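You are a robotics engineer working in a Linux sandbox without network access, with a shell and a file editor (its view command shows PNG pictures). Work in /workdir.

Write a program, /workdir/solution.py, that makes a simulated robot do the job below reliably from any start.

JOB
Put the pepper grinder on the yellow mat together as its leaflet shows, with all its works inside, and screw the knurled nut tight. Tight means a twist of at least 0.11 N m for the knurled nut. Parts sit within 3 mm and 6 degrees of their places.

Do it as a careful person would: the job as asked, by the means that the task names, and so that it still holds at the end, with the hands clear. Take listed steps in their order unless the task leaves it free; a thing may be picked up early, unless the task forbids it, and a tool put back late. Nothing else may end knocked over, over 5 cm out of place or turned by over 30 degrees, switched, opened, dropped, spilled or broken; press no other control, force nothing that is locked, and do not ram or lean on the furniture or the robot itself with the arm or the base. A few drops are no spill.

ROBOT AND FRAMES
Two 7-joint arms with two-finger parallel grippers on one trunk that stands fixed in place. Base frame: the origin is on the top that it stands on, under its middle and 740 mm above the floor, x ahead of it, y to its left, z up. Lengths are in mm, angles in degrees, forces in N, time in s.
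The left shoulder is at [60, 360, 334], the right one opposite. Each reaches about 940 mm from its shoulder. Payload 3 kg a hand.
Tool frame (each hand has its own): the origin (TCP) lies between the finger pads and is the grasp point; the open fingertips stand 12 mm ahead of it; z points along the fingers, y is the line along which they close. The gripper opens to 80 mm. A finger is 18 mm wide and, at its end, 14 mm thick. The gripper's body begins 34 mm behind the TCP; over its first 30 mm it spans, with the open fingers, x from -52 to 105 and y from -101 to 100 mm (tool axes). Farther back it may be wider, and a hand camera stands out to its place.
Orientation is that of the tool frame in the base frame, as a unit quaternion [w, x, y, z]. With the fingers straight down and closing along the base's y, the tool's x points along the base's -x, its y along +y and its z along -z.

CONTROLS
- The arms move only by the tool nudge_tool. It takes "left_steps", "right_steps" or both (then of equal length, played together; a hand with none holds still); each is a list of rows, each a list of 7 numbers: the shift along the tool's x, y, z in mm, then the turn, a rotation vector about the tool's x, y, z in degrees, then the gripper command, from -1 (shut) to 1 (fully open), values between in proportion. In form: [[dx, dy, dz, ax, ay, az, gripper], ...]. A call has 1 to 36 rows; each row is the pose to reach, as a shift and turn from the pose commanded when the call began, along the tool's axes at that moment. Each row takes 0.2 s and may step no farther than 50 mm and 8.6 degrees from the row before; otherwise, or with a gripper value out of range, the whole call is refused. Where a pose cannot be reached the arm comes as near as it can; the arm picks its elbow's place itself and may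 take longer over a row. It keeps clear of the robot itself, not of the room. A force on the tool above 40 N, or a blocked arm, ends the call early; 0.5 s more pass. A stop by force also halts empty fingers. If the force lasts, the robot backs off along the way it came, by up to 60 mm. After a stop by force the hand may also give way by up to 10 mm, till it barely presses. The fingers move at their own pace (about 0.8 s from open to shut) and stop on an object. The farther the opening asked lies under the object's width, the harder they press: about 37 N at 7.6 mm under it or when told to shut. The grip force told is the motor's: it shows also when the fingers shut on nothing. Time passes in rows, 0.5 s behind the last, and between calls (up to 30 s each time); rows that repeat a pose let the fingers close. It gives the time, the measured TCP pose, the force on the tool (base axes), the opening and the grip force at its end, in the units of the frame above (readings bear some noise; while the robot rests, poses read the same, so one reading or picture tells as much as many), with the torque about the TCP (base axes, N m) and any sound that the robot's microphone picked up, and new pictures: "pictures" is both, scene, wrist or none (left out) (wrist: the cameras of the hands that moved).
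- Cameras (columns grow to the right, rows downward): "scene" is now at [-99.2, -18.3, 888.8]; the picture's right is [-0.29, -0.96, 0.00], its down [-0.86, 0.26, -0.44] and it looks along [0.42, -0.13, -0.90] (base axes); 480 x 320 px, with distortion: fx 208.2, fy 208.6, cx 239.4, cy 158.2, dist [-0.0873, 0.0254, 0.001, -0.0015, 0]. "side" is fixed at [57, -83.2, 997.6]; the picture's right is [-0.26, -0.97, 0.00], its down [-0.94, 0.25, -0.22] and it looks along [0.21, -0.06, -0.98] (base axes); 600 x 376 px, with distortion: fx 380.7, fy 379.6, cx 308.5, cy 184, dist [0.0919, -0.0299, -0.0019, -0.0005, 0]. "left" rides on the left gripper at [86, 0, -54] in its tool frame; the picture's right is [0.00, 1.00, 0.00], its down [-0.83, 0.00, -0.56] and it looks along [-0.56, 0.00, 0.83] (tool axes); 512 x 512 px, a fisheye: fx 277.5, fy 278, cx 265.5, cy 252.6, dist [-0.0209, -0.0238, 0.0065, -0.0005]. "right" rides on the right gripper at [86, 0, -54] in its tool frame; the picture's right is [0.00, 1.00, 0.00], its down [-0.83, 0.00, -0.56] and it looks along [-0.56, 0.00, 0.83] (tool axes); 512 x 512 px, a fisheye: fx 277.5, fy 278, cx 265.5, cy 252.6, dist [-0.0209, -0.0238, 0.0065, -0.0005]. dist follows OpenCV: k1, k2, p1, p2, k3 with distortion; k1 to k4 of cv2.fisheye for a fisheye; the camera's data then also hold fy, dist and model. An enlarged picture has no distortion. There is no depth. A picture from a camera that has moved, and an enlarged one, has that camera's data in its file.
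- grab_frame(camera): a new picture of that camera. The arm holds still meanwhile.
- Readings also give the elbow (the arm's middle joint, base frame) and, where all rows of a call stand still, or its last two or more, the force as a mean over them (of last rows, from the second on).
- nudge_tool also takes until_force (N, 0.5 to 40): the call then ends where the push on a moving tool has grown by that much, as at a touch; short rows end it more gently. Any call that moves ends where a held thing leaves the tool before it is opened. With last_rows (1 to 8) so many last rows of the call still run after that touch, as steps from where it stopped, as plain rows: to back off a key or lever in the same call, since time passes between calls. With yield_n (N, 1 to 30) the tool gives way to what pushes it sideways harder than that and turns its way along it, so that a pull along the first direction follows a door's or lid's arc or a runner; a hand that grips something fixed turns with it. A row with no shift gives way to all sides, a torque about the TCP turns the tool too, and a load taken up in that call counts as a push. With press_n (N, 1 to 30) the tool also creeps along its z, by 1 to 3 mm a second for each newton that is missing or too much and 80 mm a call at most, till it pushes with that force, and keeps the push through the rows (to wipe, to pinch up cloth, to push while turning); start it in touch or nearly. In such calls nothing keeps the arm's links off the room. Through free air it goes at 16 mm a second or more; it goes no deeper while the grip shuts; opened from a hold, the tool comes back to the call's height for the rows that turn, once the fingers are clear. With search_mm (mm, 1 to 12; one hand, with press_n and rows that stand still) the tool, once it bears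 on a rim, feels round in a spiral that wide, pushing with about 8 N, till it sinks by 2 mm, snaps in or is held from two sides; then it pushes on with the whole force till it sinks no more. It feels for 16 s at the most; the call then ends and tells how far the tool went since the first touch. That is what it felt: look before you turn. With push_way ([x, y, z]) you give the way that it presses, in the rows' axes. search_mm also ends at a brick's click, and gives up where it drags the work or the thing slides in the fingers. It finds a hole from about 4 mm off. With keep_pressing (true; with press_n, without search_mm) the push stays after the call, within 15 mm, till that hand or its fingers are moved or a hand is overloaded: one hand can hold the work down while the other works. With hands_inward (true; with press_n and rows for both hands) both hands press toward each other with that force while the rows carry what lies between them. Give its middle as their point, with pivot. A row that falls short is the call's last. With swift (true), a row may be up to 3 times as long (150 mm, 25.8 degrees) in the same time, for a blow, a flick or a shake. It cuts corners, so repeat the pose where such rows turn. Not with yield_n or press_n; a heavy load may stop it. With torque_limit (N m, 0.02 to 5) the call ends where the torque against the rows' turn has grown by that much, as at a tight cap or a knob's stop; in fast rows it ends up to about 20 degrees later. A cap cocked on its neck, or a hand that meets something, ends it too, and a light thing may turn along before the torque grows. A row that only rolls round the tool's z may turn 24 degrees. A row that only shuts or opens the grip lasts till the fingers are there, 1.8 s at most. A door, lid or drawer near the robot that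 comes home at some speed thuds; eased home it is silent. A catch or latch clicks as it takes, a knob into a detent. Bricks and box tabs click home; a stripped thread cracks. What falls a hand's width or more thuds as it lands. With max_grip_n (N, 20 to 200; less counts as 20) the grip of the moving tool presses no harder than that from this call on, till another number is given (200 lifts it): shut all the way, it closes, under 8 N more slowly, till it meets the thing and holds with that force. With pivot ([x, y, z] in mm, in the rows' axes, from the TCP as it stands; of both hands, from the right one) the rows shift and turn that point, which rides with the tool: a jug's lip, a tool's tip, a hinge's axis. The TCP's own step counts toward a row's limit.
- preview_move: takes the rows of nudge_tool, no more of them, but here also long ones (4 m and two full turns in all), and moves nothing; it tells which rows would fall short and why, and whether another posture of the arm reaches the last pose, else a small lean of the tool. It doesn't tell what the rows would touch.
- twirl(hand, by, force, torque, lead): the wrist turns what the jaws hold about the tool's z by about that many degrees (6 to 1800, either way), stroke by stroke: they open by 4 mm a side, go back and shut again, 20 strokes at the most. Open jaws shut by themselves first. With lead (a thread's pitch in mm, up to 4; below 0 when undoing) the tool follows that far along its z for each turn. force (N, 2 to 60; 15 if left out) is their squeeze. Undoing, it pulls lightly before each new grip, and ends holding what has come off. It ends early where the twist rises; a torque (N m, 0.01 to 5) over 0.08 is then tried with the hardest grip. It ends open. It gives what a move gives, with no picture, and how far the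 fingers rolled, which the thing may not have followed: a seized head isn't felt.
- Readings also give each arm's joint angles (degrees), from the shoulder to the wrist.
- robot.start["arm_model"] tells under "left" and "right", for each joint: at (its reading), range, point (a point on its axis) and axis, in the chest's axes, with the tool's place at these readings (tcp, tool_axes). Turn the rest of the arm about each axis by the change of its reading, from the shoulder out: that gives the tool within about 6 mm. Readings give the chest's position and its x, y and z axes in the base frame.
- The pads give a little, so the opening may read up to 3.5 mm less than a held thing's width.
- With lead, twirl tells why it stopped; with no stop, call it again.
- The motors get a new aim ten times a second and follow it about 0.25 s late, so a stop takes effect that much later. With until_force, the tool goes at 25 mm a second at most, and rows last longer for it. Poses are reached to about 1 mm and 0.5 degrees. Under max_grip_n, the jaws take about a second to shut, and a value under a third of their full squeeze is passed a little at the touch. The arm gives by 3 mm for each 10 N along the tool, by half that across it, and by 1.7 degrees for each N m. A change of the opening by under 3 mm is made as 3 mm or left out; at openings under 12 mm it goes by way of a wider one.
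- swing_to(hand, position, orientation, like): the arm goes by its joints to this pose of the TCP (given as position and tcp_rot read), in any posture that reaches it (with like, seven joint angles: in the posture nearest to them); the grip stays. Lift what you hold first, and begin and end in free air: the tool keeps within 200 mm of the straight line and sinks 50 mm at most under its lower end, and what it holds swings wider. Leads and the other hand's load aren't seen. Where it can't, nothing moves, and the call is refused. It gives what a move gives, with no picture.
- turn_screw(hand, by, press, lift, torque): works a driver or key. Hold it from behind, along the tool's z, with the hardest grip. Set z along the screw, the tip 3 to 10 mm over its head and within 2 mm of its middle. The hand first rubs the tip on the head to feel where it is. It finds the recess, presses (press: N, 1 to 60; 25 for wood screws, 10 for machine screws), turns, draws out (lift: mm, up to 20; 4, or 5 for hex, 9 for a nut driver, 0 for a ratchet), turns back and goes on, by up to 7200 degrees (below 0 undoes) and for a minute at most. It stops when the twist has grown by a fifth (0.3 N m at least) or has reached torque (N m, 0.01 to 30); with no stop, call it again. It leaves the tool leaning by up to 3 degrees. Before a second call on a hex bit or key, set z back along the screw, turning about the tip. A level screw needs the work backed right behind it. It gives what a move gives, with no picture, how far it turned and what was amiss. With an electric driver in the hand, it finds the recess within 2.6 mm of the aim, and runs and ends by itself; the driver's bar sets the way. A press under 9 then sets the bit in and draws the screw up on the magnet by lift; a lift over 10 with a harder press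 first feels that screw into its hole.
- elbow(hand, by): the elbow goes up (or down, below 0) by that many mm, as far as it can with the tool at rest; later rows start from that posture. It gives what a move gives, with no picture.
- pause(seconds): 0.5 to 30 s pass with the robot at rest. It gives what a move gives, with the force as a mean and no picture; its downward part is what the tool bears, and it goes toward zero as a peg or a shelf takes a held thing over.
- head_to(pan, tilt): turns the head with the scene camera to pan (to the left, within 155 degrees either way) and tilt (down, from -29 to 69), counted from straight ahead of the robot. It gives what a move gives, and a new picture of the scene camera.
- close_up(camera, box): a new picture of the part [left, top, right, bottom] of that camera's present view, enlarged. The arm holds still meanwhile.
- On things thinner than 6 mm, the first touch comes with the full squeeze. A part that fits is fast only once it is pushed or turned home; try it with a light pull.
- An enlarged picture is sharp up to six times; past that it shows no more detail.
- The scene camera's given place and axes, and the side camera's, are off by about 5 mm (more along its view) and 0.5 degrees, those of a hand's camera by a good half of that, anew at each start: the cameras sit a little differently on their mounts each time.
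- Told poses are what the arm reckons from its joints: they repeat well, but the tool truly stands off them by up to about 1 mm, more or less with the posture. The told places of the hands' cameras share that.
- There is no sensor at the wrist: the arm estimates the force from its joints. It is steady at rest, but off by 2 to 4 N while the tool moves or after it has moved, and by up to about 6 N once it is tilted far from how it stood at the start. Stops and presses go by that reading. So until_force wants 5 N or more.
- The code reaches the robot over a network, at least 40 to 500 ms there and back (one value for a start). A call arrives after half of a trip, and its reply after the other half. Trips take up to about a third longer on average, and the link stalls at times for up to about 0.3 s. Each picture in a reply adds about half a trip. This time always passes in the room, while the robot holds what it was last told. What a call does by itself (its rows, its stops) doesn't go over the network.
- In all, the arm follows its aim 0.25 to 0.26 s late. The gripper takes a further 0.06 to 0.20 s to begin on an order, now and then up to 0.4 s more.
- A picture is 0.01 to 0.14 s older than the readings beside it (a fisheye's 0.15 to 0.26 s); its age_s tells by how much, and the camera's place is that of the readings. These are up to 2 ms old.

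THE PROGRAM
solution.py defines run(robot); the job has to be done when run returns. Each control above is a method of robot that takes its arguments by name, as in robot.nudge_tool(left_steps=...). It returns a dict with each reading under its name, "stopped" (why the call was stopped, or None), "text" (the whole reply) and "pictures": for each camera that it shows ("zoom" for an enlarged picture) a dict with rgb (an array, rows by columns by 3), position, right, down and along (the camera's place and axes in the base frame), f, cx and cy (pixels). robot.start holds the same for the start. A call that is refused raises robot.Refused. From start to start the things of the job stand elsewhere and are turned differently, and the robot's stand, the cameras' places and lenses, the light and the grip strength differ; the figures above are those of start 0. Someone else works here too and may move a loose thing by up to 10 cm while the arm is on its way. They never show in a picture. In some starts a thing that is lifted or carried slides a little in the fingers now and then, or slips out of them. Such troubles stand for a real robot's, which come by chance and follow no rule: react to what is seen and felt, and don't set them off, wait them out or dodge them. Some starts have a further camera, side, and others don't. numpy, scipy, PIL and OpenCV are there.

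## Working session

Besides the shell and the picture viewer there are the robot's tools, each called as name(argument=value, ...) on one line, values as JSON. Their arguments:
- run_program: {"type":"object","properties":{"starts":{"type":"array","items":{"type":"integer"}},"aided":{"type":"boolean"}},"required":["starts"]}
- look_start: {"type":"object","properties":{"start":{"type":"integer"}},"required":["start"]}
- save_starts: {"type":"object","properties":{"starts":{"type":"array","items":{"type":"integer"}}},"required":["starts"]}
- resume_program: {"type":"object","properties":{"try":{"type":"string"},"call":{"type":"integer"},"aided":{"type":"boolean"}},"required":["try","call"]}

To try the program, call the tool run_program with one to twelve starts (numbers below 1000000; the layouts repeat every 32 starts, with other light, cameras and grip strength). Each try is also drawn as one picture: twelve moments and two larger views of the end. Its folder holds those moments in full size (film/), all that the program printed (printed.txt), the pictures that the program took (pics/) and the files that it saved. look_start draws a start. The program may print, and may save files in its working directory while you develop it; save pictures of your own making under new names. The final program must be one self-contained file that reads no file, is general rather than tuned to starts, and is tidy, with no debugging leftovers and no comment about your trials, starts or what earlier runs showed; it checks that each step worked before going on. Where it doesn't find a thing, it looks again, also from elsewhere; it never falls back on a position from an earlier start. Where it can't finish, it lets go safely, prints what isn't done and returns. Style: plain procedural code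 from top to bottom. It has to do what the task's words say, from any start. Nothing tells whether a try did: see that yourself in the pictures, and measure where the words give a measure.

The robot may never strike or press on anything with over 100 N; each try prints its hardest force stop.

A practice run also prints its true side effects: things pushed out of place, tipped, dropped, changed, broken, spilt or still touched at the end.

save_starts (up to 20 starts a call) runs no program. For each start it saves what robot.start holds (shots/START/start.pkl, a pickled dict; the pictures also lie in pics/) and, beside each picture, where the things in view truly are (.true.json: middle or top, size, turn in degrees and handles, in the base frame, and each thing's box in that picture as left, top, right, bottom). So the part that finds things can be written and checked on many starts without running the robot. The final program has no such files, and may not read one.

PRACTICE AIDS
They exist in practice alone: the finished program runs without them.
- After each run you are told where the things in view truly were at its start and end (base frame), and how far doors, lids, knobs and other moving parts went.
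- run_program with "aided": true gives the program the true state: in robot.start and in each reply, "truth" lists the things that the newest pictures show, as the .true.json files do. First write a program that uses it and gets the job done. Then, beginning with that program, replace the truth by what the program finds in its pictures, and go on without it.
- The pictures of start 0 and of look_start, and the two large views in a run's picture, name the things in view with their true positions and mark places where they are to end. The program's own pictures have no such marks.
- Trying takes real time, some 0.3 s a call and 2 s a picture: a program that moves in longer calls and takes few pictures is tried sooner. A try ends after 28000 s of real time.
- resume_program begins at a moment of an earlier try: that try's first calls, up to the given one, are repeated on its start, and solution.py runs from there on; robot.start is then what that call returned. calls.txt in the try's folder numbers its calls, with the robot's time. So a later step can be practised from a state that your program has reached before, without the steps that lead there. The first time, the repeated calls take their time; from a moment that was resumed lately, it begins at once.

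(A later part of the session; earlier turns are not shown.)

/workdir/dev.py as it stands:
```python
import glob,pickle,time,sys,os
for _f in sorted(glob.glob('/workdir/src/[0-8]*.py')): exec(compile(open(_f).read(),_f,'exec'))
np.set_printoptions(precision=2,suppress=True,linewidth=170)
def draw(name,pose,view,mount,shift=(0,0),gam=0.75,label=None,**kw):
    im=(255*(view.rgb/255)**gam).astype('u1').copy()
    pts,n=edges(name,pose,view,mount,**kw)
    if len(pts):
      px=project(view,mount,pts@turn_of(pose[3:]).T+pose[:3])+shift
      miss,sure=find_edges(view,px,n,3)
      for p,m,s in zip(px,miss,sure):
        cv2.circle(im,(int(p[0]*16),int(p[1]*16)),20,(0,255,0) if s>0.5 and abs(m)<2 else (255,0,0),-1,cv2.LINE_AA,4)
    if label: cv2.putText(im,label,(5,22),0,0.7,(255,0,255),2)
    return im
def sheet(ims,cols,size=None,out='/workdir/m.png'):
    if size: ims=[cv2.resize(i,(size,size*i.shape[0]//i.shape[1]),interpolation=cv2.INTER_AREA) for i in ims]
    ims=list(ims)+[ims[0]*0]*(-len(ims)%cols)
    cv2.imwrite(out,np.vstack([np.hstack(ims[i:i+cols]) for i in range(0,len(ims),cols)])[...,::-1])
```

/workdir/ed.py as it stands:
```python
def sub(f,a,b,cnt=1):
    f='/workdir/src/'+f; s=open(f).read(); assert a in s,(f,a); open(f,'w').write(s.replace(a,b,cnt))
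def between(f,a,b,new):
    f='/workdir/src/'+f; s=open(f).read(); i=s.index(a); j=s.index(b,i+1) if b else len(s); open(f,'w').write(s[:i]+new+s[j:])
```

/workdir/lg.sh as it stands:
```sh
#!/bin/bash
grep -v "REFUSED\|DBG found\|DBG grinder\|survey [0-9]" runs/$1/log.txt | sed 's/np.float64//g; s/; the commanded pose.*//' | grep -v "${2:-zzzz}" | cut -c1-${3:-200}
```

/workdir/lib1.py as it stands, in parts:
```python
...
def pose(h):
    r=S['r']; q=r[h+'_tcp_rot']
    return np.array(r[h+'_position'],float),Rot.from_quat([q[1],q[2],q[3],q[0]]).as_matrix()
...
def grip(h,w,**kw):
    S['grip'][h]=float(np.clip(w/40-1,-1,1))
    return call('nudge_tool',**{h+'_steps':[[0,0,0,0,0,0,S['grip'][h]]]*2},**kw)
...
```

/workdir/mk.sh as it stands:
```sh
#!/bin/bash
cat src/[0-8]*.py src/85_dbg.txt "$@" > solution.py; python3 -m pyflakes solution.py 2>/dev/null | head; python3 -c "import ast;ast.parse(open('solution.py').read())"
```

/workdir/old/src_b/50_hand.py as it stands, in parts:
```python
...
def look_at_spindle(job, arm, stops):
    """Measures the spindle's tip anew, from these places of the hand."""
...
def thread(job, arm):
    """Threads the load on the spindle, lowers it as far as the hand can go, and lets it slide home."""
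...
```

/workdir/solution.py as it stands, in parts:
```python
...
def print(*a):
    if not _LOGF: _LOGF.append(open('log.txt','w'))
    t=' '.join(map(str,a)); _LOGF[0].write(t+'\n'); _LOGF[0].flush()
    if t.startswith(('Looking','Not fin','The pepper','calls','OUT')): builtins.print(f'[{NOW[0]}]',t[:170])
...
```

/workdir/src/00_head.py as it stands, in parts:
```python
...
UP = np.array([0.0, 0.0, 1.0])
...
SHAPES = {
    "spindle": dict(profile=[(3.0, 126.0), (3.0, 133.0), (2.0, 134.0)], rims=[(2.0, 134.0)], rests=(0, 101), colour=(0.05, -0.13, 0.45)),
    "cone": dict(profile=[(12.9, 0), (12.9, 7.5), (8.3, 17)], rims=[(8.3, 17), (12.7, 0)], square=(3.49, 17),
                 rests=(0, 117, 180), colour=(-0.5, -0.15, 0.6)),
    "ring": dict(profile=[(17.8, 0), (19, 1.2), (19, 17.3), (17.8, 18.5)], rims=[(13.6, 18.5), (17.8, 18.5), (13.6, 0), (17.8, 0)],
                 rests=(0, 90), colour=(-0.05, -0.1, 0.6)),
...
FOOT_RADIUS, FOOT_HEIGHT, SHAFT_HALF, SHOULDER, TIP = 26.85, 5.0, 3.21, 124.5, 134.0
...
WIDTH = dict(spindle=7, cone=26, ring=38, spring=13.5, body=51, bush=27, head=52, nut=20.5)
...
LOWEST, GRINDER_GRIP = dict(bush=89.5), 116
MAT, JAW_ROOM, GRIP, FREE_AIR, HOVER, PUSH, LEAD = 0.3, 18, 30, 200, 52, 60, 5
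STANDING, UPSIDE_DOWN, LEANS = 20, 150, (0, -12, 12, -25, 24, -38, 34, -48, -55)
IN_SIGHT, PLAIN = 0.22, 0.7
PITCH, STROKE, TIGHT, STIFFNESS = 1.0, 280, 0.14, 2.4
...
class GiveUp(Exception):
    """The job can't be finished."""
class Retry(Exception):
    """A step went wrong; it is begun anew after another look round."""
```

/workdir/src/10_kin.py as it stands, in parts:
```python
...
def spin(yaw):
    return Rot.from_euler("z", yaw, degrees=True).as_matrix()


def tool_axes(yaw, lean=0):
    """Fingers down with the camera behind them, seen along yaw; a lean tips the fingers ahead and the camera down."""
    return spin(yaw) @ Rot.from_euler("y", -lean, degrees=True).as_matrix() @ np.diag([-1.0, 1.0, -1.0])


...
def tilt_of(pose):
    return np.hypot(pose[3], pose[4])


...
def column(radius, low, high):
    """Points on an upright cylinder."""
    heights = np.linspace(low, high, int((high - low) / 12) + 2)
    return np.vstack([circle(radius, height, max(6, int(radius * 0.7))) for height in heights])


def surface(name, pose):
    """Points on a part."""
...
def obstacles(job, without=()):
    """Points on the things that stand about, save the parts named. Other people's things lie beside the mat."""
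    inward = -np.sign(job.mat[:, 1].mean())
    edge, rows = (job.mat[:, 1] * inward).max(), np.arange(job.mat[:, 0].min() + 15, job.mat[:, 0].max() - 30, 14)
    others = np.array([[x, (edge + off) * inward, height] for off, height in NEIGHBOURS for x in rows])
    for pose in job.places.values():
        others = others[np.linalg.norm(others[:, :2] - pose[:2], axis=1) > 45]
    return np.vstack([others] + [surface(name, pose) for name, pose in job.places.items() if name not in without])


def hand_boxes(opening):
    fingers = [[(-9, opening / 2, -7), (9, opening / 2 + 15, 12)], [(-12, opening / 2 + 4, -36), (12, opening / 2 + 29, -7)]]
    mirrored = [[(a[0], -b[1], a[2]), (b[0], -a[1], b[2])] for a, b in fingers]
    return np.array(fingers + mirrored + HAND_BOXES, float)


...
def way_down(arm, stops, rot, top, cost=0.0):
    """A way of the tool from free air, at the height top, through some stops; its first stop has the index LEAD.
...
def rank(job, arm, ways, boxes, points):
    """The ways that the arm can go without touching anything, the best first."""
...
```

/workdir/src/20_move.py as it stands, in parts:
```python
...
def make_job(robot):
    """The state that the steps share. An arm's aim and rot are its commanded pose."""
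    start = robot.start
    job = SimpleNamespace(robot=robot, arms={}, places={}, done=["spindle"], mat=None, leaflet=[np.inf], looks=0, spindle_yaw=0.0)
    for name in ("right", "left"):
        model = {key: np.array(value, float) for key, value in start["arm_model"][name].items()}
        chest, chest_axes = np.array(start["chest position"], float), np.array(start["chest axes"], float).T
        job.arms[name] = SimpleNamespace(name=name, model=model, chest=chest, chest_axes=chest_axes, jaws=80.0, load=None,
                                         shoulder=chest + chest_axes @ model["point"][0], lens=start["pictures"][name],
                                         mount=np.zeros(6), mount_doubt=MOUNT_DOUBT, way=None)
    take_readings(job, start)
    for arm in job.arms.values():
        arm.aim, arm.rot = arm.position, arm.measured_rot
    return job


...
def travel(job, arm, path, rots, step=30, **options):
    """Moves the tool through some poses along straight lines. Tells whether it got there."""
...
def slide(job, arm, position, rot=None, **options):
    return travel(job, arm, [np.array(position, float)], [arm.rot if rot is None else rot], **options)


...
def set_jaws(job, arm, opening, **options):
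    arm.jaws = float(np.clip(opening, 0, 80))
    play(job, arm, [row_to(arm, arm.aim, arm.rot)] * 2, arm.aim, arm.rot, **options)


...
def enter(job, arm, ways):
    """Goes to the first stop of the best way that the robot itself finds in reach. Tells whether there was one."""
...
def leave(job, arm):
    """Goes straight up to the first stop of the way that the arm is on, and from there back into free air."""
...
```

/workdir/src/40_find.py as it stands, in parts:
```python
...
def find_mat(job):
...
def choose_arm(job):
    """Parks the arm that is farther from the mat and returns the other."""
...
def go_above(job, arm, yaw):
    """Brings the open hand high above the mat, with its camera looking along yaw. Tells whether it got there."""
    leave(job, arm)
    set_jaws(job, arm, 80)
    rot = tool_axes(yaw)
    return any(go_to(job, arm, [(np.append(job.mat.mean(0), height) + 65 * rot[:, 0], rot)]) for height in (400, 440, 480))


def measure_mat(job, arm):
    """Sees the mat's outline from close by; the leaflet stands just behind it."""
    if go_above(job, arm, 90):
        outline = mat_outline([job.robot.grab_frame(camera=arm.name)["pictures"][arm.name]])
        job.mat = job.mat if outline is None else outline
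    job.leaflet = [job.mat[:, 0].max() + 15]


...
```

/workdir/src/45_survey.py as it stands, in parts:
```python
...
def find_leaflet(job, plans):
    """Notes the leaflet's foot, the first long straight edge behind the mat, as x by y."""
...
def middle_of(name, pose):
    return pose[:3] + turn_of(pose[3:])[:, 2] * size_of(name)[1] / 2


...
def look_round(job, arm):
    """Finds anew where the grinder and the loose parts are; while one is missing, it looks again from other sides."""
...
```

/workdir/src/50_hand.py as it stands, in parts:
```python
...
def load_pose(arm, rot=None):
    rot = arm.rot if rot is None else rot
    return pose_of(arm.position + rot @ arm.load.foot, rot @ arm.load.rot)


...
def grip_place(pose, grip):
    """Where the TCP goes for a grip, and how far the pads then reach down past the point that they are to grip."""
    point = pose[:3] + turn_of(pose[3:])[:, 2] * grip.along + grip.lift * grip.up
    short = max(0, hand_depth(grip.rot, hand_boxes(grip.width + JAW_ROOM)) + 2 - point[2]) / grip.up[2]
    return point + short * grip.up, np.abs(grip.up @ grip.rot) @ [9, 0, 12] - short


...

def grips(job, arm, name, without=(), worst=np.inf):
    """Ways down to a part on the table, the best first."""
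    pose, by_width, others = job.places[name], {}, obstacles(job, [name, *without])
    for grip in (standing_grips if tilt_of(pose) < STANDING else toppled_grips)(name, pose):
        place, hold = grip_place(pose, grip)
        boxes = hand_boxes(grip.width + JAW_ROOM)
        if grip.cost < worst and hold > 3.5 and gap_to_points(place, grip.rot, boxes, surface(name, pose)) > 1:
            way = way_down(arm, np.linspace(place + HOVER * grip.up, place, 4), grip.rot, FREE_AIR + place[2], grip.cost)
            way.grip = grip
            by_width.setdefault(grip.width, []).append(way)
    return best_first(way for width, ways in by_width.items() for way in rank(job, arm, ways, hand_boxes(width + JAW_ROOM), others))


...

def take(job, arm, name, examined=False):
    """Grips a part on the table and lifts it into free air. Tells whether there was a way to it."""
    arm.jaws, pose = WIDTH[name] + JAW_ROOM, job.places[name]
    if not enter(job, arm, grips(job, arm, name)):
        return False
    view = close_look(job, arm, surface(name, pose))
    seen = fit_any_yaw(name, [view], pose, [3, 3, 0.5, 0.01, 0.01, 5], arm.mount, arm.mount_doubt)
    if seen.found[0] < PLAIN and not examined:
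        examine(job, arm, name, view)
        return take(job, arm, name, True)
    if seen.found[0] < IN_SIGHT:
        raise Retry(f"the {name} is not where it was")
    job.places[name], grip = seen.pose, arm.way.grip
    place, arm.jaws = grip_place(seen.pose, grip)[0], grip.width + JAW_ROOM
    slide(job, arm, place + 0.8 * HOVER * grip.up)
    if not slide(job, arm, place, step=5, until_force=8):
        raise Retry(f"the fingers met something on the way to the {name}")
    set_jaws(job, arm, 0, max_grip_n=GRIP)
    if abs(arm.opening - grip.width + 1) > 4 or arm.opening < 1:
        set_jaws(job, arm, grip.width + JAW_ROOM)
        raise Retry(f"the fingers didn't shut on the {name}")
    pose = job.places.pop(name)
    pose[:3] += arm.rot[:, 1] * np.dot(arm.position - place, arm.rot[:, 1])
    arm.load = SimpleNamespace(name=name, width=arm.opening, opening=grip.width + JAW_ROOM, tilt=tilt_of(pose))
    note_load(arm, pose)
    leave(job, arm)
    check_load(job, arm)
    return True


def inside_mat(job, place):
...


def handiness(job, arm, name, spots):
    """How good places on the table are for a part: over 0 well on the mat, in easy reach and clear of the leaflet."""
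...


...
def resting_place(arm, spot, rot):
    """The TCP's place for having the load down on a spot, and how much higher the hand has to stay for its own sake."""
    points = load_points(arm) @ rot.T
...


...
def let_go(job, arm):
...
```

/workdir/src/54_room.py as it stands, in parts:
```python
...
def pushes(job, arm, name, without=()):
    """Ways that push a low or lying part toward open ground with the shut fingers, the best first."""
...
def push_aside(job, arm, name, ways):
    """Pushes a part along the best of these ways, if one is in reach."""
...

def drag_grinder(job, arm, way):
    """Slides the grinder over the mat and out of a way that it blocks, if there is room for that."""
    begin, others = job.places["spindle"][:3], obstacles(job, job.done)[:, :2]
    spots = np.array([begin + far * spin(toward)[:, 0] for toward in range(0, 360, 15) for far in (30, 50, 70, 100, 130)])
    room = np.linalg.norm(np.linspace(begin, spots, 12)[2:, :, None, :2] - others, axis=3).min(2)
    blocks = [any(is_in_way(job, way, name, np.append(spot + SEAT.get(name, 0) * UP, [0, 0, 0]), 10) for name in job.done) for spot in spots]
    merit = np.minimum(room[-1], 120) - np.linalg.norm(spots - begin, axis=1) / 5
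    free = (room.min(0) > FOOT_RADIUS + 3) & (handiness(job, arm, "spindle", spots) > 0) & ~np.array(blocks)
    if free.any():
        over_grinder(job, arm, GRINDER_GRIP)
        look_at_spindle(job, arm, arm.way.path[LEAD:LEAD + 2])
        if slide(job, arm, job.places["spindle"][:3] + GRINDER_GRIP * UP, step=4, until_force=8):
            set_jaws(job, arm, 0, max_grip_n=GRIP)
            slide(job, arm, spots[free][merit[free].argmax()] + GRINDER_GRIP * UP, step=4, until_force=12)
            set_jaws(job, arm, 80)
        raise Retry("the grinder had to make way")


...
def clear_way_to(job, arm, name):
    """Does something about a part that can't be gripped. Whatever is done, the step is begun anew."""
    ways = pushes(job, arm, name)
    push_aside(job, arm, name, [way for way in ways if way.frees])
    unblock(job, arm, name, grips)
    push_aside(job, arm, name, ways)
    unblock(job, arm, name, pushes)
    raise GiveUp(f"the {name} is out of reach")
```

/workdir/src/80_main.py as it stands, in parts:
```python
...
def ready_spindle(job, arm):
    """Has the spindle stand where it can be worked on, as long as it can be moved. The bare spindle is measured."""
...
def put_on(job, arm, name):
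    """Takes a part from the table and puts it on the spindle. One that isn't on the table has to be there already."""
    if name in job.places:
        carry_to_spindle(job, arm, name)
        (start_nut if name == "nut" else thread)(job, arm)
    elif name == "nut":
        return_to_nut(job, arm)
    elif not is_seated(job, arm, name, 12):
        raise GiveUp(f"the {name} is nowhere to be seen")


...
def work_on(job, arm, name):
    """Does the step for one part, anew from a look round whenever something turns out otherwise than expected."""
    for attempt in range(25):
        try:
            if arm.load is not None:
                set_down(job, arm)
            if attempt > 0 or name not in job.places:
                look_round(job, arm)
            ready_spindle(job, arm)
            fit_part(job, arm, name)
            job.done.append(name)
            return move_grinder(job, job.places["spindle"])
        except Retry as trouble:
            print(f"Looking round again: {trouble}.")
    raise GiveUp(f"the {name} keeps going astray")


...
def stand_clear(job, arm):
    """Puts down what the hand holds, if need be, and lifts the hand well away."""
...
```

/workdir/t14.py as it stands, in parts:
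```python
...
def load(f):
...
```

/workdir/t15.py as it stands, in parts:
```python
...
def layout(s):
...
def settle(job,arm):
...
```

```bash
cd /workdir && mkdir -p old/src_g && cp src/* old/src_g/ && python3 - <<'E'
from ed import *
sub('10_kin.py','''    """Points on the things that stand about, save the parts named. Other people's things lie beside the mat."""
''','''    """Points on the things that stand about, save the parts named.

    Other people's things lie beside the mat; the hand ventures among them only about a part that has strayed there.
    """
''')
sub('10_kin.py','''    for pose in job.places.values():
        others = others[np.linalg.norm(others[:, :2] - pose[:2], axis=1) > 45]
''','''    for name, pose in job.places.items():
        part = surface(name, pose)[::5] if job.venturing else pose[None]
        others = others[np.linalg.norm(others[:, None, :2] - part[:, :2], axis=2).min(1) > 48]
''')
sub('20_move.py','''    job = SimpleNamespace(robot=robot, arms={}, places={}, done=["spindle"], mat=None, leaflet=[np.inf], looks=0, spindle_yaw=0.0)
''','''    job = SimpleNamespace(robot=robot, arms={}, places={}, done=["spindle"], mat=None, leaflet=[np.inf], looks=0,
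                          spindle_yaw=0.0, in_vain=[], venturing=False)
''')
sub('50_hand.py','''def grips(job, arm, name, without=(), worst=np.inf):''','''def times_in_vain(job, rot):
    """How often the hand has tried much this orientation for the present part, to no avail."""
    return sum(np.abs(rot - other).max() < 0.25 for other in job.in_vain)


def grips(job, arm, name, without=(), worst=np.inf):''')
sub('50_hand.py','''            way = way_down(arm, np.linspace(place + HOVER * grip.up, place, 4), grip.rot, FREE_AIR + place[2], grip.cost)
            way.grip = grip
''','''            way = way_down(arm, np.linspace(place + HOVER * grip.up, place, 4), grip.rot, FREE_AIR + place[2])
            way.grip, way.cost = grip, grip.cost + 5 * times_in_vain(job, grip.rot)
''')
between('50_hand.py','''def take(job, arm, name, examined=False):''','''    arm.jaws, pose = WIDTH[name] + JAW_ROOM, job.places[name]''','''def close_on(job, arm, name, grip, place):
    """Lowers the fingers about a part and shuts them; where they land on something low, they shut just above it."""
    arm.jaws = grip.width + JAW_ROOM
    slide(job, arm, place + 0.8 * HOVER * grip.up)
    if not slide(job, arm, place, step=5, until_force=8):
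        slide(job, arm, arm.position + 2 * grip.up)
    if np.linalg.norm(arm.position - place) < 15:
        set_jaws(job, arm, 0, max_grip_n=GRIP)
    if abs(arm.opening - grip.width + 1) > 4 or arm.opening < 1:
        set_jaws(job, arm, grip.width + JAW_ROOM)
        job.in_vain.append(grip.rot)
        raise Retry(f"the fingers didn't shut on the {name}")


def take(job, arm, name, examined=False):
    """Grips a part on the table and lifts it into free air. Tells whether there was a way to it."""
''')
between('50_hand.py','''    place, arm.jaws = grip_place(seen.pose, grip)[0], grip.width + JAW_ROOM''','''    pose = job.places.pop(name)''','''    place = grip_place(seen.pose, grip)[0]
    close_on(job, arm, name, grip, place)
''')
sub('54_room.py','''def drag_grinder(job, arm, way):''','''def grip_grinder(job, arm):
    """From the first stop of a way over the grinder, grips the spindle below its thread."""
    look_at_spindle(job, arm, arm.way.path[LEAD:LEAD + 2])
    if not slide(job, arm, job.places["spindle"][:3] + GRINDER_GRIP * UP, step=4, until_force=8):
        raise Retry("the fingers met something on the way to the spindle")
    set_jaws(job, arm, 0, max_grip_n=GRIP)


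def tip_grinder(job, arm, name):
    """Tips the grinder over the rim of its foot and draws it back, which leaves a part that lay on the foot on the mat."""
    spindle, others, ways = job.places["spindle"], obstacles(job, [name, *job.done]), []
    for yaw, side in product(spindle[5] + np.arange(0, 360, 90), (-1, 1)):
        rots = np.array([tool_axes(yaw, side * lean) for lean in TIPPING])
        downhill = side * rots[0][:, 0]
        rim, end = spindle[:3] + FOOT_RADIUS * downhill, spindle[:3] - 35 * downhill
        turns = rim + rots @ rots[0].T @ (spindle[:3] + GRINDER_GRIP * UP - rim)
        stops = [spindle[:3] + 165 * UP + 20 * rots[0][:, 0], spindle[:3] + 165 * UP, *turns, end + GRINDER_GRIP * UP]
        way = way_down(arm, stops, rots[0], FREE_AIR + 15, -min(inside_mat(job, rim + 60 * downhill), 50) / 10)
        way.rots[LEAD + 2:-1], way.tipped = rots, rots[np.argmax(TIPPING)]
        room = np.linalg.norm(others[:, :2] - end[:2], axis=1).min() > FOOT_RADIUS + 3
        if room and handiness(job, arm, "spindle", end[None])[0] > -25 and not times_in_vain(job, way.tipped):
            ways.append(way)
    arm.jaws = WIDTH["spindle"] + JAW_ROOM
    if "body" not in job.done and len(job.in_vain) < 6 and enter(job, arm, rank(job, arm, ways, hand_boxes(arm.jaws), others)):
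        job.in_vain.append(arm.way.tipped)
        grip_grinder(job, arm)
        travel(job, arm, arm.way.path[LEAD + 3:] + arm.aim - arm.way.path[LEAD + 2], arm.way.rots[LEAD + 3:], step=9)
        set_jaws(job, arm, 80)
        raise Retry(f"the {name} may have lain on the spindle's foot")


def drag_grinder(job, arm, way):''')
between('54_room.py','''        look_at_spindle(job, arm, arm.way.path[LEAD:LEAD + 2])
        if slide(job, arm, job.places["spindle"][:3] + GRINDER_GRIP * UP, step=4, until_force=8):''','''        raise Retry("the grinder had to make way")''','''        grip_grinder(job, arm)
        slide(job, arm, spots[free][merit[free].argmax()] + GRINDER_GRIP * UP, step=4, until_force=12)
        set_jaws(job, arm, 80)
''')
sub('54_room.py','''    ways = pushes(job, arm, name)
    push_aside(job, arm, name, [way for way in ways if way.frees])''','''    if name != "spindle" and np.linalg.norm((middle_of(name, job.places[name]) - job.places["spindle"][:3])[:2]) < FOOT_RADIUS:
        tip_grinder(job, arm, name)
    ways = pushes(job, arm, name)
    push_aside(job, arm, name, [way for way in ways if way.frees])''')
sub('54_room.py','''    raise GiveUp(f"the {name} is out of reach")''','''    if job.venturing:
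        raise GiveUp(f"the {name} is out of reach")
    job.venturing = True
    raise Retry(f"the {name} is hard to get at")''')
sub('80_main.py','''        raise GiveUp(f"the {name} is nowhere to be seen")''','''        tip_grinder(job, arm, name)
        raise GiveUp(f"the {name} is nowhere to be seen")''')
sub('80_main.py','''    for attempt in range(25):''','''    job.in_vain, job.venturing = [], False
    for attempt in range(25):''')
sub('00_head.py','''IN_SIGHT, PLAIN''','''TIPPING = (0, 18, 36, 54, 36, 18, 0)
IN_SIGHT, PLAIN''')
E
sed -n '/^def close_on/,/^def inside_mat/p' src/50_hand.py; sed -n 90,100p runs/050_start41/calls.txt | cut -c1-200; sed -n 203,210p runs/050_start46/calls.txt | cut -c1-200; grep "DBG mount" runs/050_start46/log.txt; cat /tmp/p.txt
```

```text
def close_on(job, arm, name, grip, place):
    """Lowers the fingers about a part and shuts them; where they land on something low, they shut just above it."""
    arm.jaws = grip.width + JAW_ROOM
    slide(job, arm, place + 0.8 * HOVER * grip.up)
    if not slide(job, arm, place, step=5, until_force=8):
        slide(job, arm, arm.position + 2 * grip.up)
    if np.linalg.norm(arm.position - place) < 15:
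        set_jaws(job, arm, 0, max_grip_n=GRIP)
    if abs(arm.opening - grip.width + 1) > 4 or arm.opening < 1:
        set_jaws(job, arm, grip.width + JAW_ROOM)
        job.in_vain.append(grip.rot)
        raise Retry(f"the fingers didn't shut on the {name}")


def take(job, arm, name, examined=False):
    """Grips a part on the table and lifts it into free air. Tells whether there was a way to it."""
    arm.jaws, pose = WIDTH[name] + JAW_ROOM, job.places[name]
    if not enter(job, arm, grips(job, arm, name)):
        return False
    view = close_look(job, arm, surface(name, pose))
    seen = fit_any_yaw(name, [view], pose, [3, 3, 0.5, 0.01, 0.01, 5], arm.mount, arm.mount_doubt)
    if seen.found[0] < PLAIN and not examined:
        examine(job, arm, name, view)
        return take(job, arm, name, True)
    if seen.found[0] < IN_SIGHT:
        raise Retry(f"the {name} is not where it was")
    job.places[name], grip = seen.pose, arm.way.grip
    place = grip_place(seen.pose, grip)[0]
    close_on(job, arm, name, grip, place)
    pose = job.places.pop(name)
    pose[:3] += arm.rot[:, 1] * np.dot(arm.position - place, arm.rot[:, 1])
    arm.load = SimpleNamespace(name=name, width=arm.opening, opening=grip.width + JAW_ROOM, tilt=tilt_of(pose))
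    note_load(arm, pose)
    leave(job, arm)
    check_load(job, arm)
    return True


def inside_mat(job, place):
90 185.1 s nudge_tool
91 186.9 s nudge_tool
92 188.4 s nudge_tool
93 190.2 s nudge_tool
94 190.4 s close_up
95 193.1 s swing_to
96 194.8 s nudge_tool
97 197.2 s swing_to
98 197.3 s grab_frame
99 197.6 s close_up
100 197.9 s close_up
203 380.8 s nudge_tool
204 383.0 s nudge_tool
205 384.5 s nudge_tool
206 386.5 s nudge_tool
207 387.4 s nudge_tool
208 389.2 s nudge_tool
209 391.2 s swing_to
210 391.4 s grab_frame
DBG mount [-0.15 -0.16  3.43  0.26  0.05  0.04]
A=list(SHAPES)
CASES=[(345,0,A[:4],[-0.16,-1.98,1.1,-0.06,0,-0.1],'body'),(54,2,A[:1],[0]*6,'cone'),(539,13,A[:7],[-2.54,-0.71,2.09,0.16,-0.02,0.06],'nut'),(333,8,A[:5],[-0.5,1.1,3.11,-0.04,0,0.04],'bush')]
```

```bash
cd /workdir && python3 - <<'E'
from ed import *
sub('54_room.py','*turns, end + GRINDER_GRIP * UP]','*turns, end + (GRINDER_GRIP + 2) * UP]')
sub('54_room.py','spots[free][merit[free].argmax()] + GRINDER_GRIP * UP','spots[free][merit[free].argmax()] + (GRINDER_GRIP + 2) * UP')
E
cat > /tmp/p.txt <<'E'
A=list(SHAPES)
CASES=[(193,41,A[:1],[1.29,-0.58,4.94,-0.02,0.27,0.11],'cone'),(386,46,A[:4],[-0.15,-0.16,3.43,0.26,0.05,0.04],'body')]
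E
./mk.sh src/94_head.txt /tmp/p.txt; ls shots | tr '\n' ' '
```

```text
0 1 10 11 12 13 14 15 2 3 4 5 6 7 8 9 
```

resume_program(try="050_start41", call=95, aided=true)

```text
start 41: the program ran to its end; ended at 323 s after 99 calls; force stops 0; side effects: none; picture: runs/051_start41/film.png
truly, at the start (base frame, mm): grinder spindle middle [282.0, -245.0, 67.0], turned -147.0 degrees; grinding cone middle [327.0, -159.0, 9.0], turned 154.0 degrees; grinding ring middle [482.0, -283.0, 9.0], turned 30.0 degrees; grinder spring middle [267.0, -145.0, 10.0], turned -165.0 degrees; grinder body middle [320.0, -84.0, 43.0], turned -100.0 degrees; guide bush middle [279.0, -314.0, 6.0], turned 97.0 degrees; grinder head middle [397.0, -249.0, 18.0], turned 55.0 degrees; knurled nut middle [256.0, -61.0, 9.0], turned -135.0 degrees; leaflet middle [637.0, -196.0, 133.0], turned -92.0 degrees; cheese slate middle [425.0, 95.0, 7.0], turned -90.0 degrees; goat cheese box middle [425.0, 180.0, 14.0], turned -80.0 degrees; leaflet middle [634.0, 295.0, 133.0], turned -90.0 degrees
truly, at the end (base frame, mm): grinder spindle middle [411.0, -163.0, 67.0], turned 132.0 degrees; grinding cone middle [392.0, -158.0, 21.0], turned -178.0 degrees; grinding ring middle [482.0, -283.0, 9.0], turned 30.0 degrees; grinder spring middle [235.0, -95.0, 10.0], turned -165.0 degrees; grinder body middle [320.0, -84.0, 43.0], turned -100.0 degrees; guide bush middle [279.0, -314.0, 6.0], turned 97.0 degrees; grinder head middle [397.0, -249.0, 18.0], turned 55.0 degrees; knurled nut middle [256.0, -61.0, 9.0], turned -135.0 degrees; leaflet middle [637.0, -196.0, 133.0], turned -92.0 degrees; gauze panel middle [346.0, 450.0, 48.0], turned -90.0 degrees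; gauze panel middle [388.0, 450.0, 48.0], turned -90.0 degrees; gauze panel middle [304.0, 450.0, 48.0], turned -90.0 degrees; gauze panel middle [262.0, 450.0, 48.0], turned -90.0 degrees; cheese slate middle [425.0, 95.0, 7.0], turned -90.0 degrees; cheese safe frame middle [328.0, 295.0, 57.0], turned -90.0 degrees; panel holder middle [325.0, 450.0, 9.0], turned -90.0 degrees
[0] OUT 193.1
[98] Not finished: the cone is nowhere to be seen.
[99] calls 99 cpu 47.636525835
```

resume_program(try="050_start46", call=206, aided=true)

```text
start 46: the program ran to its end; ended at 582 s after 128 calls; force stops 0; side effects: none; picture: runs/052_start46/film.png
truly, at the start (base frame, mm): grinder spindle middle [467.0, -200.0, 67.0], turned -18.0 degrees; grinding cone middle [362.0, -141.0, 9.0], turned 144.0 degrees; grinding ring middle [279.0, -173.0, 9.0], turned 59.0 degrees; grinder spring middle [285.0, -269.0, 10.0], turned 138.0 degrees; grinder body middle [465.0, -74.0, 43.0], turned 87.0 degrees; guide bush middle [337.0, -89.0, 6.0], turned 99.0 degrees; grinder head middle [369.0, -308.0, 18.0], turned -91.0 degrees; knurled nut middle [365.0, -371.0, 9.0], turned -119.0 degrees; cheese slate middle [425.0, 95.0, 7.0], turned -90.0 degrees; leaflet middle [640.0, -197.0, 133.0], turned -90.0 degrees; goat cheese box middle [425.0, 180.0, 14.0], turned -80.0 degrees; cheese safe roof middle [290.0, 132.0, 16.0], turned -90.0 degrees; leaflet middle [634.0, 295.0, 133.0], turned -90.0 degrees; cheese safe frame middle [328.0, 295.0, 57.0], turned -90.0 degrees
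truly, at the end (base frame, mm): grinder spindle middle [466.0, -200.0, 67.0], turned -18.0 degrees; grinding cone middle [466.0, -200.0, 15.0], turned 158.0 degrees; grinding ring middle [467.0, -200.0, 15.0], turned 117.0 degrees; grinder spring middle [466.0, -200.0, 33.0], turned 162.0 degrees; grinder body middle [467.0, -200.0, 49.0], turned -103.0 degrees; guide bush middle [337.0, -89.0, 6.0], turned 99.0 degrees; grinder head middle [369.0, -308.0, 18.0], turned -91.0 degrees; knurled nut middle [365.0, -371.0, 9.0], turned -119.0 degrees; leaflet middle [640.0, -197.0, 133.0], turned -90.0 degrees; gauze panel middle [346.0, 450.0, 48.0], turned -90.0 degrees; gauze panel middle [388.0, 450.0, 48.0], turned -90.0 degrees; gauze panel middle [304.0, 450.0, 48.0], turned -90.0 degrees; gauze panel middle [262.0, 450.0, 48.0], turned -90.0 degrees; cheese safe frame middle [328.0, 295.0, 57.0], turned -90.0 degrees; cheese slate middle [425.0, 95.0, 7.0], turned -90.0 degrees; panel holder middle [325.0, 450.0, 9.0], turned -90.0 degrees
[0] OUT 386.5
[28] Looking round again: the body is hard to get at.
[72] Looking round again: the toppled body has been turned.
[126] OUT resumed part done, up to body
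[128] calls 128 cpu 41.206021744
```

```bash
cd /workdir; ./lg.sh 051_start41 "zzz" 220 | tail -14; echo; ./lg.sh 052_start46 "check_load" 220 | head -40
```

```text
  survey spindle [ 410.86 -162.51    0.29    0.     -0.     35.41] [0.71 0.72] T [ 411. -163.   67.  132.    0.]
  survey spindle [ 410.79 -162.04    0.29    0.     -0.     42.69] [0.71 0.76] T [ 411. -163.   67.  132.    0.]
  survey spindle [ 410.78 -162.26    0.29    0.     -0.     33.64] [0.64 0.73] T [ 411. -163.   67.  132.    0.]
  [79] enter #0 of 5 lean -0  cost 6.2 gap 25 [ 441.78 -215.96  185.  ] [ 26.  -9.  -6. 154.  -2.  35.  82.]
  [84] enter #0 of 5 lean -0  cost 6.2 gap 25 [ 458.27 -122.41  185.  ] [ 34.  -0.  -4. 144.   0.  36. -10.]
  [89] enter #0 of 5 lean -0  cost 6.2 gap 25 [ 363.28 -122.41  185.  ] [  42.  -13.   -4.  158.   -2.   34. -100.]
  [90] fit 0 calibrate spindle [ 411.23 -161.92    0.29    0.     -0.     41.87] d [ 0.45  0.35  0.    0.   -0.    8.23] found [0.78 0.87 0.82] T [ 411. -163.   67.  132.    0.]
DBG mount [ 1.24 -0.44  4.85  0.    0.31  0.07]
  [94] enter #0 of 4 lean -0  cost 0.0 gap 25 [ 411.23 -161.92  160.29] [ 28. -10.   0. 159.   1.  31. -15.]
  [96] fit 1 look_at_spindle spindle [ 411.07 -162.13    0.28    0.      0.     42.12] d [-0.16 -0.21 -0.02  0.    0.   -0.31] found [0.93] T [ 411. -163.   67.  132.    0.]
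  [97] fit 2 is_seated cone [ 411.04 -162.04    6.14   -0.23   -0.12   41.84] d [-0.02  0.09  0.16 -0.23 -0.12 -0.28] found [0.1] T [ 392. -158.   21. -178.   45.]
  [98] enter: none of 0
Not finished: the cone is nowhere to be seen.
calls 99 cpu 47.636525835

OUT 386.5
  [1] !! truth moved body [531. 114.  46. 177. 109.] -> [467. 132.  26.  14.  92.]
  [28] enter: none of 0
  [28] enter: none of 0
  [28] enter: none of 0
Looking round again: the body is hard to get at.
  [55] enter #0 of 16 lean 20  cost 13.7 gap 5 [474.87  95.56  26.33] [  62.   31.   -9.  121.   65.   13. -112.]
  [56] fit 0 take body [457.58 173.83  28.04  89.9   19.54 -77.74] d [-0.86  1.04 -0.19 -0.04  0.19  0.12] found [0.93] T [467. 132.  26.  14.  92.]
  [58] >> nudge_tool ["stopped in row 9 (right hand): the force on the tool changed by as much as was asked
  [66] enter #0 of 150 lean -69  cost 1.1 gap 22 [ 362.7  -162.92   81.15] [ 72.  22. -17. 134. -37.  84. -22.]
  [69] >> nudge_tool ["stopped in row 5 (right hand): the force on the tool changed by as much as was asked
Looking round again: the toppled body has been turned.
  [99] enter #0 of 136 lean -0  cost 0.2 gap 25 [ 363.62 -174.93   85.3 ] [  34.   -9.   -3.  164.   -1.   25. -163.]
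  [100] fit 3 take body [ 363.64 -174.41    0.23   -0.      0.      0.02] d [ 0.02  0.52 -0.07  0.    0.   -0.22] found [0.97] T [ 364. -175.   43.  -45.    0.]
  [109] enter #0 of 18 lean -0  cost 0.0 gap 25 [ 466.69 -200.62  103.11] [  28.  -11.    3.  147.    1.   44. -105.]
  [113] fit 5 look_at_spindle spindle [ 466.12 -199.84    0.82    0.      0.08   72.61] d [-0.64  0.87  0.52  0.    0.08 72.61] found [0.87 0.89] T [ 466. -200.   67.  -18.    0.]
DBG insert (0, 0, 0) depth 115.7781312256556 of 116.20000000000002 [-0.8 -1.2 -1.1]
  [123] enter #0 of 3 lean -0  cost 0.0 gap 25 [ 466.12 -199.84  160.82] [ 19.  -4.   4. 152.   1.  32.  40.]
  [125] fit 7 look_at_spindle spindle [ 466.32 -199.91    0.48    0.      0.     72.31] d [ 0.2  -0.07  0.18  0.    0.   -0.3 ] found [0.91] T [ 466. -200.   67.  -18.    0.]
  [126] fit 8 is_seated body [ 466.39 -199.93    6.06    0.07    0.04   72.3 ] d [ 0.07 -0.02 -0.21  0.07  0.04 -0.01] found [0.9] T [ 467. -200.   49. -103.    0.]
OUT resumed part done, up to body
calls 128 cpu 41.206021744
```

```bash
cd /workdir && cat > t27.py <<'E'
from t15 import *
import dev,t14
job,arm=layout(9)
f='runs/051_start41/survey3.pkl'
S=pickle.load(open(f,'rb'))
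j2,plans,_=t14.load(f); find_leaflet(j2,plans); job.leaflet=j2.leaflet; job.mat=S['mat']; job.places=dict(S['places']); job.done=S['done']
print(job.leaflet,job.mat,job.places)
_rank=rank
def rank(job,arm,ways,boxes,points):
    r=_rank(job,arm,ways,boxes,points); print(len(ways),[(round(w.gap),round(w.cost,1),hasattr(w,'posture')) for w in ways]); 
    if ways: print(ways[0].path.round())
    return r
dev.rank=rank; dev.enter=lambda *a: False
tip_grinder(job,arm,'cone')
E
python3 t27.py
```

```text
[np.float64(0.03609375000000015), np.float64(544.3221886014938)] [[ 200. -416.]
 [ 500. -416.]
 [ 500.   12.]
 [ 200.   12.]] {'bush': array([ 280.09, -313.72,    0.29,    0.  ,    0.  ,    0.06]), 'ring': array([ 481.57, -281.59,    0.3 ,    0.  ,    0.  ,   -0.11]), 'nut': array([256.3 , -60.98,   0.29,   0.  ,  -0.  ,  -0.08]), 'spring': array([234.99, -95.26,  -0.2 ,   0.  ,  -0.  ,   0.03]), 'spindle': array([ 411.17, -161.82,    0.3 ,    0.  ,   -0.  ,    0.13]), 'body': array([319.76, -84.07,   0.29,  -0.  ,  -0.  ,  -0.15]), 'head': array([ 397.51, -248.93,    0.29,   -0.  ,   -0.  ,    0.06])}
6 [(-77, -0.2, False), (16, -5.0, False), (25, -5.0, False), (16, -5.0, False), (-77, -0.2, False), (25, -5.0, False)]
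[[ 391. -162.  215.]
 [ 391. -162.  205.]
 [ 391. -162.  195.]
 [ 391. -162.  185.]
 [ 391. -162.  175.]
 [ 391. -162.  165.]
 [ 411. -162.  165.]
 [ 411. -162.  116.]
 [ 448. -162.  119.]
 [ 484. -162.  110.]
 [ 516. -162.   90.]
 [ 484. -162.  110.]
 [ 448. -162.  119.]
 [ 411. -162.  116.]
 [ 376. -162.  118.]]
```

```bash
cd /workdir && python3 - <<'E'
from ed import *
sub('00_head.py','TIPPING = (0, 18, 36, 54, 36, 18, 0)','TIPPING = [*range(0, 54, 9), *range(54, -1, -9)]')
E
python3 t27.py | tail -24
cat > t28.py <<'E'
from t15 import *
import dev
res=[]
def _enter(job,arm,ways): res.append([round(w.cost,1) for w in ways]); return False
dev.enter=_enter
for s in range(16):
    job,arm=layout(s)
    if 'spindle' not in job.places: continue
    settle(job,arm); job.places['spindle'][5]=s*17
    tip_grinder(job,arm,'cone'); print(s,job.places['spindle'][:2],res[-1])
E
python3 t28.py
```

```text
 [ 500.   12.]
 [ 200.   12.]] {'bush': array([ 280.09, -313.72,    0.29,    0.  ,    0.  ,    0.06]), 'ring': array([ 481.57, -281.59,    0.3 ,    0.  ,    0.  ,   -0.11]), 'nut': array([256.3 , -60.98,   0.29,   0.  ,  -0.  ,  -0.08]), 'spring': array([234.99, -95.26,  -0.2 ,   0.  ,  -0.  ,   0.03]), 'spindle': array([ 411.17, -161.82,    0.3 ,    0.  ,   -0.  ,    0.13]), 'body': array([319.76, -84.07,   0.29,  -0.  ,  -0.  ,  -0.15]), 'head': array([ 397.51, -248.93,    0.29,   -0.  ,   -0.  ,    0.06])}
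6 [(-77, -0.2, False), (16, -5.0, False), (25, np.float64(-3.8), True), (16, -5.0, False), (-77, -0.2, False), (25, -5.0, False)]
[[ 391. -162.  215.]
 [ 391. -162.  205.]
 [ 391. -162.  195.]
 [ 391. -162.  185.]
 [ 391. -162.  175.]
 [ 391. -162.  165.]
 [ 411. -162.  165.]
 [ 411. -162.  116.]
 [ 430. -162.  119.]
 [ 448. -162.  119.]
 [ 467. -162.  116.]
 [ 484. -162.  110.]
 [ 501. -162.  101.]
 [ 516. -162.   90.]
 [ 501. -162.  101.]
 [ 484. -162.  110.]
 [ 467. -162.  116.]
 [ 448. -162.  119.]
 [ 430. -162.  119.]
 [ 411. -162.  116.]
 [ 376. -162.  118.]]
0 [ 427. -276.] [np.float64(-4.6), np.float64(-4.1), np.float64(-2.9)]
1 [ 452. -218.] [np.float64(-4.6)]
2 [ 427. -151.] [np.float64(1.0)]
3 [ 442. -321.] [np.float64(0.0)]
4 [ 402. -232.] [np.float64(-4.2), np.float64(-2.6)]
5 [ 454. -233.] [np.float64(-3.5), np.float64(0.7), np.float64(3.4)]
6 [ 441. -198.] [np.float64(-4.7)]
7 [453. -83.] [np.float64(-2.0)]
8 [ 352. -636.] [np.float64(-2.2), np.float64(-1.4), np.float64(-0.8), np.float64(-0.8)]
9 [ 412. -156.] [np.float64(-3.2), np.float64(1.8)]
10 [ 402. -119.] [np.float64(-4.9), np.float64(-3.1)]
11 [ 322. -121.] [np.float64(6.4)]
12 [ 427. -231.] [np.float64(-4.4)]
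13 [ 414. -248.] [np.float64(1.2)]
14 [ 467. -200.] [np.float64(-3.5), np.float64(2.2)]
15 [ 427. -536.] [np.float64(1.2), np.float64(1.2)]
```

```bash
cd /workdir && ./mk.sh src/94_head.txt /tmp/p.txt
```

```text
(no output)
```

resume_program(try="050_start41", call=95, aided=true)

```text
start 41: the program ran to its end; ended at 362 s after 95 calls; force stops 0; side effects: none; picture: runs/053_start41/film.png
truly, at the start (base frame, mm): grinder spindle middle [282.0, -245.0, 67.0], turned -147.0 degrees; grinding cone middle [327.0, -159.0, 9.0], turned 154.0 degrees; grinding ring middle [482.0, -283.0, 9.0], turned 30.0 degrees; grinder spring middle [267.0, -145.0, 10.0], turned -165.0 degrees; grinder body middle [320.0, -84.0, 43.0], turned -100.0 degrees; guide bush middle [279.0, -314.0, 6.0], turned 97.0 degrees; grinder head middle [397.0, -249.0, 18.0], turned 55.0 degrees; knurled nut middle [256.0, -61.0, 9.0], turned -135.0 degrees; leaflet middle [637.0, -196.0, 133.0], turned -92.0 degrees; cheese slate middle [425.0, 95.0, 7.0], turned -90.0 degrees; goat cheese box middle [425.0, 180.0, 14.0], turned -80.0 degrees; leaflet middle [634.0, 295.0, 133.0], turned -90.0 degrees
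truly, at the end (base frame, mm): grinder spindle middle [410.0, -162.0, 67.0], turned 132.0 degrees; grinding cone middle [410.0, -162.0, 15.0], turned -48.0 degrees; grinding ring middle [482.0, -283.0, 9.0], turned 30.0 degrees; grinder spring middle [235.0, -95.0, 10.0], turned -165.0 degrees; grinder body middle [320.0, -84.0, 43.0], turned -100.0 degrees; guide bush middle [279.0, -314.0, 6.0], turned 97.0 degrees; grinder head middle [397.0, -249.0, 18.0], turned 55.0 degrees; knurled nut middle [256.0, -61.0, 9.0], turned -135.0 degrees; leaflet middle [637.0, -196.0, 133.0], turned -92.0 degrees; gauze panel middle [346.0, 450.0, 48.0], turned -90.0 degrees; gauze panel middle [388.0, 450.0, 48.0], turned -90.0 degrees; gauze panel middle [304.0, 450.0, 48.0], turned -90.0 degrees; gauze panel middle [262.0, 450.0, 48.0], turned -90.0 degrees; cheese slate middle [425.0, 95.0, 7.0], turned -90.0 degrees; cheese safe frame middle [328.0, 295.0, 57.0], turned -90.0 degrees; panel holder middle [325.0, 450.0, 9.0], turned -90.0 degrees
[0] OUT 193.9
[93] OUT resumed part done, up to cone
[95] calls 95 cpu 26.082634313
```

```bash
cd /workdir && ./lg.sh 053_start41 "check_load" 220 | head -40; head -3 runs/053_start41/calls.txt; wc -l runs/05[13]_start41/calls.txt
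```

```text
OUT 193.9
  [1] !! truth moved cone [ 466. -152.  208. -138.    0.] -> [ 469. -146.    9. -141.    0.]
  [1] >> nudge_tool ['heard: thud']
  survey spindle [ 410.42 -162.22    0.29    0.     -0.     34.42] [0.69 0.73] T [ 410. -162.   67.  132.    0.]
  [31] enter #0 of 5 lean -0  cost 6.2 gap 25 [ 441.42 -215.91  185.  ] [ 23.  -9.  -3. 154.  -0.  35.  81.]
  [36] enter #0 of 5 lean -0  cost 6.2 gap 25 [ 457.92 -122.37  185.  ] [ 35.  -0.  -4. 144.  -0.  37.  -9.]
  [41] enter #0 of 5 lean -0  cost 6.2 gap 25 [ 362.93 -122.37  185.  ] [  42.  -13.   -4.  158.   -1.   35. -101.]
  [42] fit 0 calibrate spindle [ 410.77 -161.84    0.29    0.     -0.     42.04] d [ 0.35  0.38 -0.    0.   -0.    7.61] found [0.82 0.91 0.84] T [ 410. -162.   67.  132.    0.]
DBG mount [ 1.23 -0.65  4.96  0.01  0.33  0.06]
  [46] enter #0 of 4 lean -25  cost 4.5 gap 11 [ 469.38 -145.13   16.98] [ 16.  23.   7. 130.  16.  49.  25.]
  [47] fit 1 take cone [ 468.71 -144.68    0.26   -0.     -0.     36.85] d [-0.67  0.44 -0.04 -0.   -0.   36.94] found [0.47] T [ 469. -146.    9. -141.    0.]
  [51] enter #0 of 9 lean -0  cost 4.3 gap 21 [ 469.38 -145.13   67.3 ] [ 27.  17.   0. 144.   0.  19.  48.]
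  [56] enter #0 of 13 lean -0  cost 3.6 gap 24 [ 469.38 -145.13  107.3 ] [ 24.  11.   4. 145.  -2.  25. -11.]
  [61] enter #0 of 11 lean -0  cost 4.0 gap 16 [ 469.38 -145.13   67.3 ] [  28.   17.   -0.  144.   -0.   19. -132.]
DBG examined cone [ 469.7  -144.75   -0.4    -0.     -0.     38.37] [0.11 0.55 0.55 0.52] [ 469. -146.    9. -141.    0.]
  [66] enter #0 of 5 lean -0  cost 3.2 gap 10 [ 469.7  -144.75   14.  ] [ 29.  18.  -1. 144.   2.  19. -12.]
  [67] fit 2 take cone [ 469.92 -144.81   -0.3    -0.      0.     38.61] d [ 0.23 -0.06  0.1  -0.    0.    0.24] found [0.49] T [ 469. -146.    9. -141.    0.]
  [76] enter #0 of 4 lean 0  cost 0.0 gap 25 [ 410.43 -161.85  102.92] [ 40.  -5.  -1. 154.   0.  31. -93.]
  [80] fit 7 look_at_spindle spindle [ 411.04 -161.79    0.65    0.02   -0.03   42.21] d [ 0.27  0.05  0.35  0.02 -0.03 -0.28] found [0.82 0.84] T [ 410. -162.   67.  132.    0.]
DBG insert (0, 0, 0) depth 45.141274253788794 of 45.29999968873578 [1.  0.  0.8]
  [85] >> nudge_tool ['heard: thud']
  [90] enter #0 of 4 lean -0  cost 0.0 gap 25 [ 411.04 -161.79  160.65] [ 27. -10.   2. 159.   1.  31. -14.]
  [92] fit 12 look_at_spindle spindle [ 410.63 -162.23    0.12    0.     -0.     42.19] d [-0.41 -0.44 -0.18  0.   -0.   -0.02] found [0.93] T [ 410. -162.   67.  132.    0.]
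  [93] fit 13 is_seated cone [ 410.54 -162.05    6.61    0.15    0.02   42.08] d [-0.09  0.18  0.8   0.15  0.02 -0.11] found [0.49] T [ 410. -162.   15.  -48.    0.]
OUT resumed part done, up to cone
calls 95 cpu 26.082634313
1 4.0 s nudge_tool
2 6.7 s swing_to
3 8.7 s nudge_tool
 194 runs/051_start41/calls.txt
 190 runs/053_start41/calls.txt
 384 total
```

```bash
cd /workdir && cat > /tmp/q.txt <<'E'

def onto_foot(job,arm,name):
    sp=job.places['spindle']; assert take(job,arm,name); ways=[]
    for yaw,lean in product(range(0,360,15),(-48,-40,30)):
        rot=tool_axes(yaw,lean)
        for tw in range(0,360,30):
            if abs(tilt_of(load_pose(arm,rot)))>55: continue
            place,drop=resting_place(arm,sp[:3]+19*spin(tw)[:,0]+6*UP,rot)
            if spin(tw)[:,0]@rot[:,2]>-0.55: continue
            ways.append(way_down(arm,np.linspace(place+(drop+HOVER)*UP,place+drop*UP,4),rot,FREE_AIR+place[2],drop))
    pts=np.vstack([obstacles(job,['spindle']),column(4,30,134)+sp[:3]])
    assert enter(job,arm,rank(job,arm,ways,hand_boxes(arm.load.opening),pts))
    slide(job,arm,arm.way.path[-1],step=4,until_force=6); let_go(job,arm); leave(job,arm)
    go_above(job,arm,90); job.robot.grab_frame(camera='right'); print('OUT placed',TRUTH[name],TRUTH['spindle'])
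def _run(robot):
    job=make_job(robot); find_mat(job); arm=choose_arm(job); measure_mat(job,arm)
    try:
        look_round(job,arm); ready_spindle(job,arm)
        for name in ('cone','ring','spring'):
            if name!='ring':
                if name not in job.places: look_round(job,arm)
                onto_foot(job,arm,name)
            work_on(job,arm,name); print('OUT done',name)
    except (GiveUp,Retry,robot.Refused) as reason: print(f"Not finished: {reason}.")
    stand_clear(job,arm)
E
./mk.sh /tmp/q.txt
```

```text
(no output)
```

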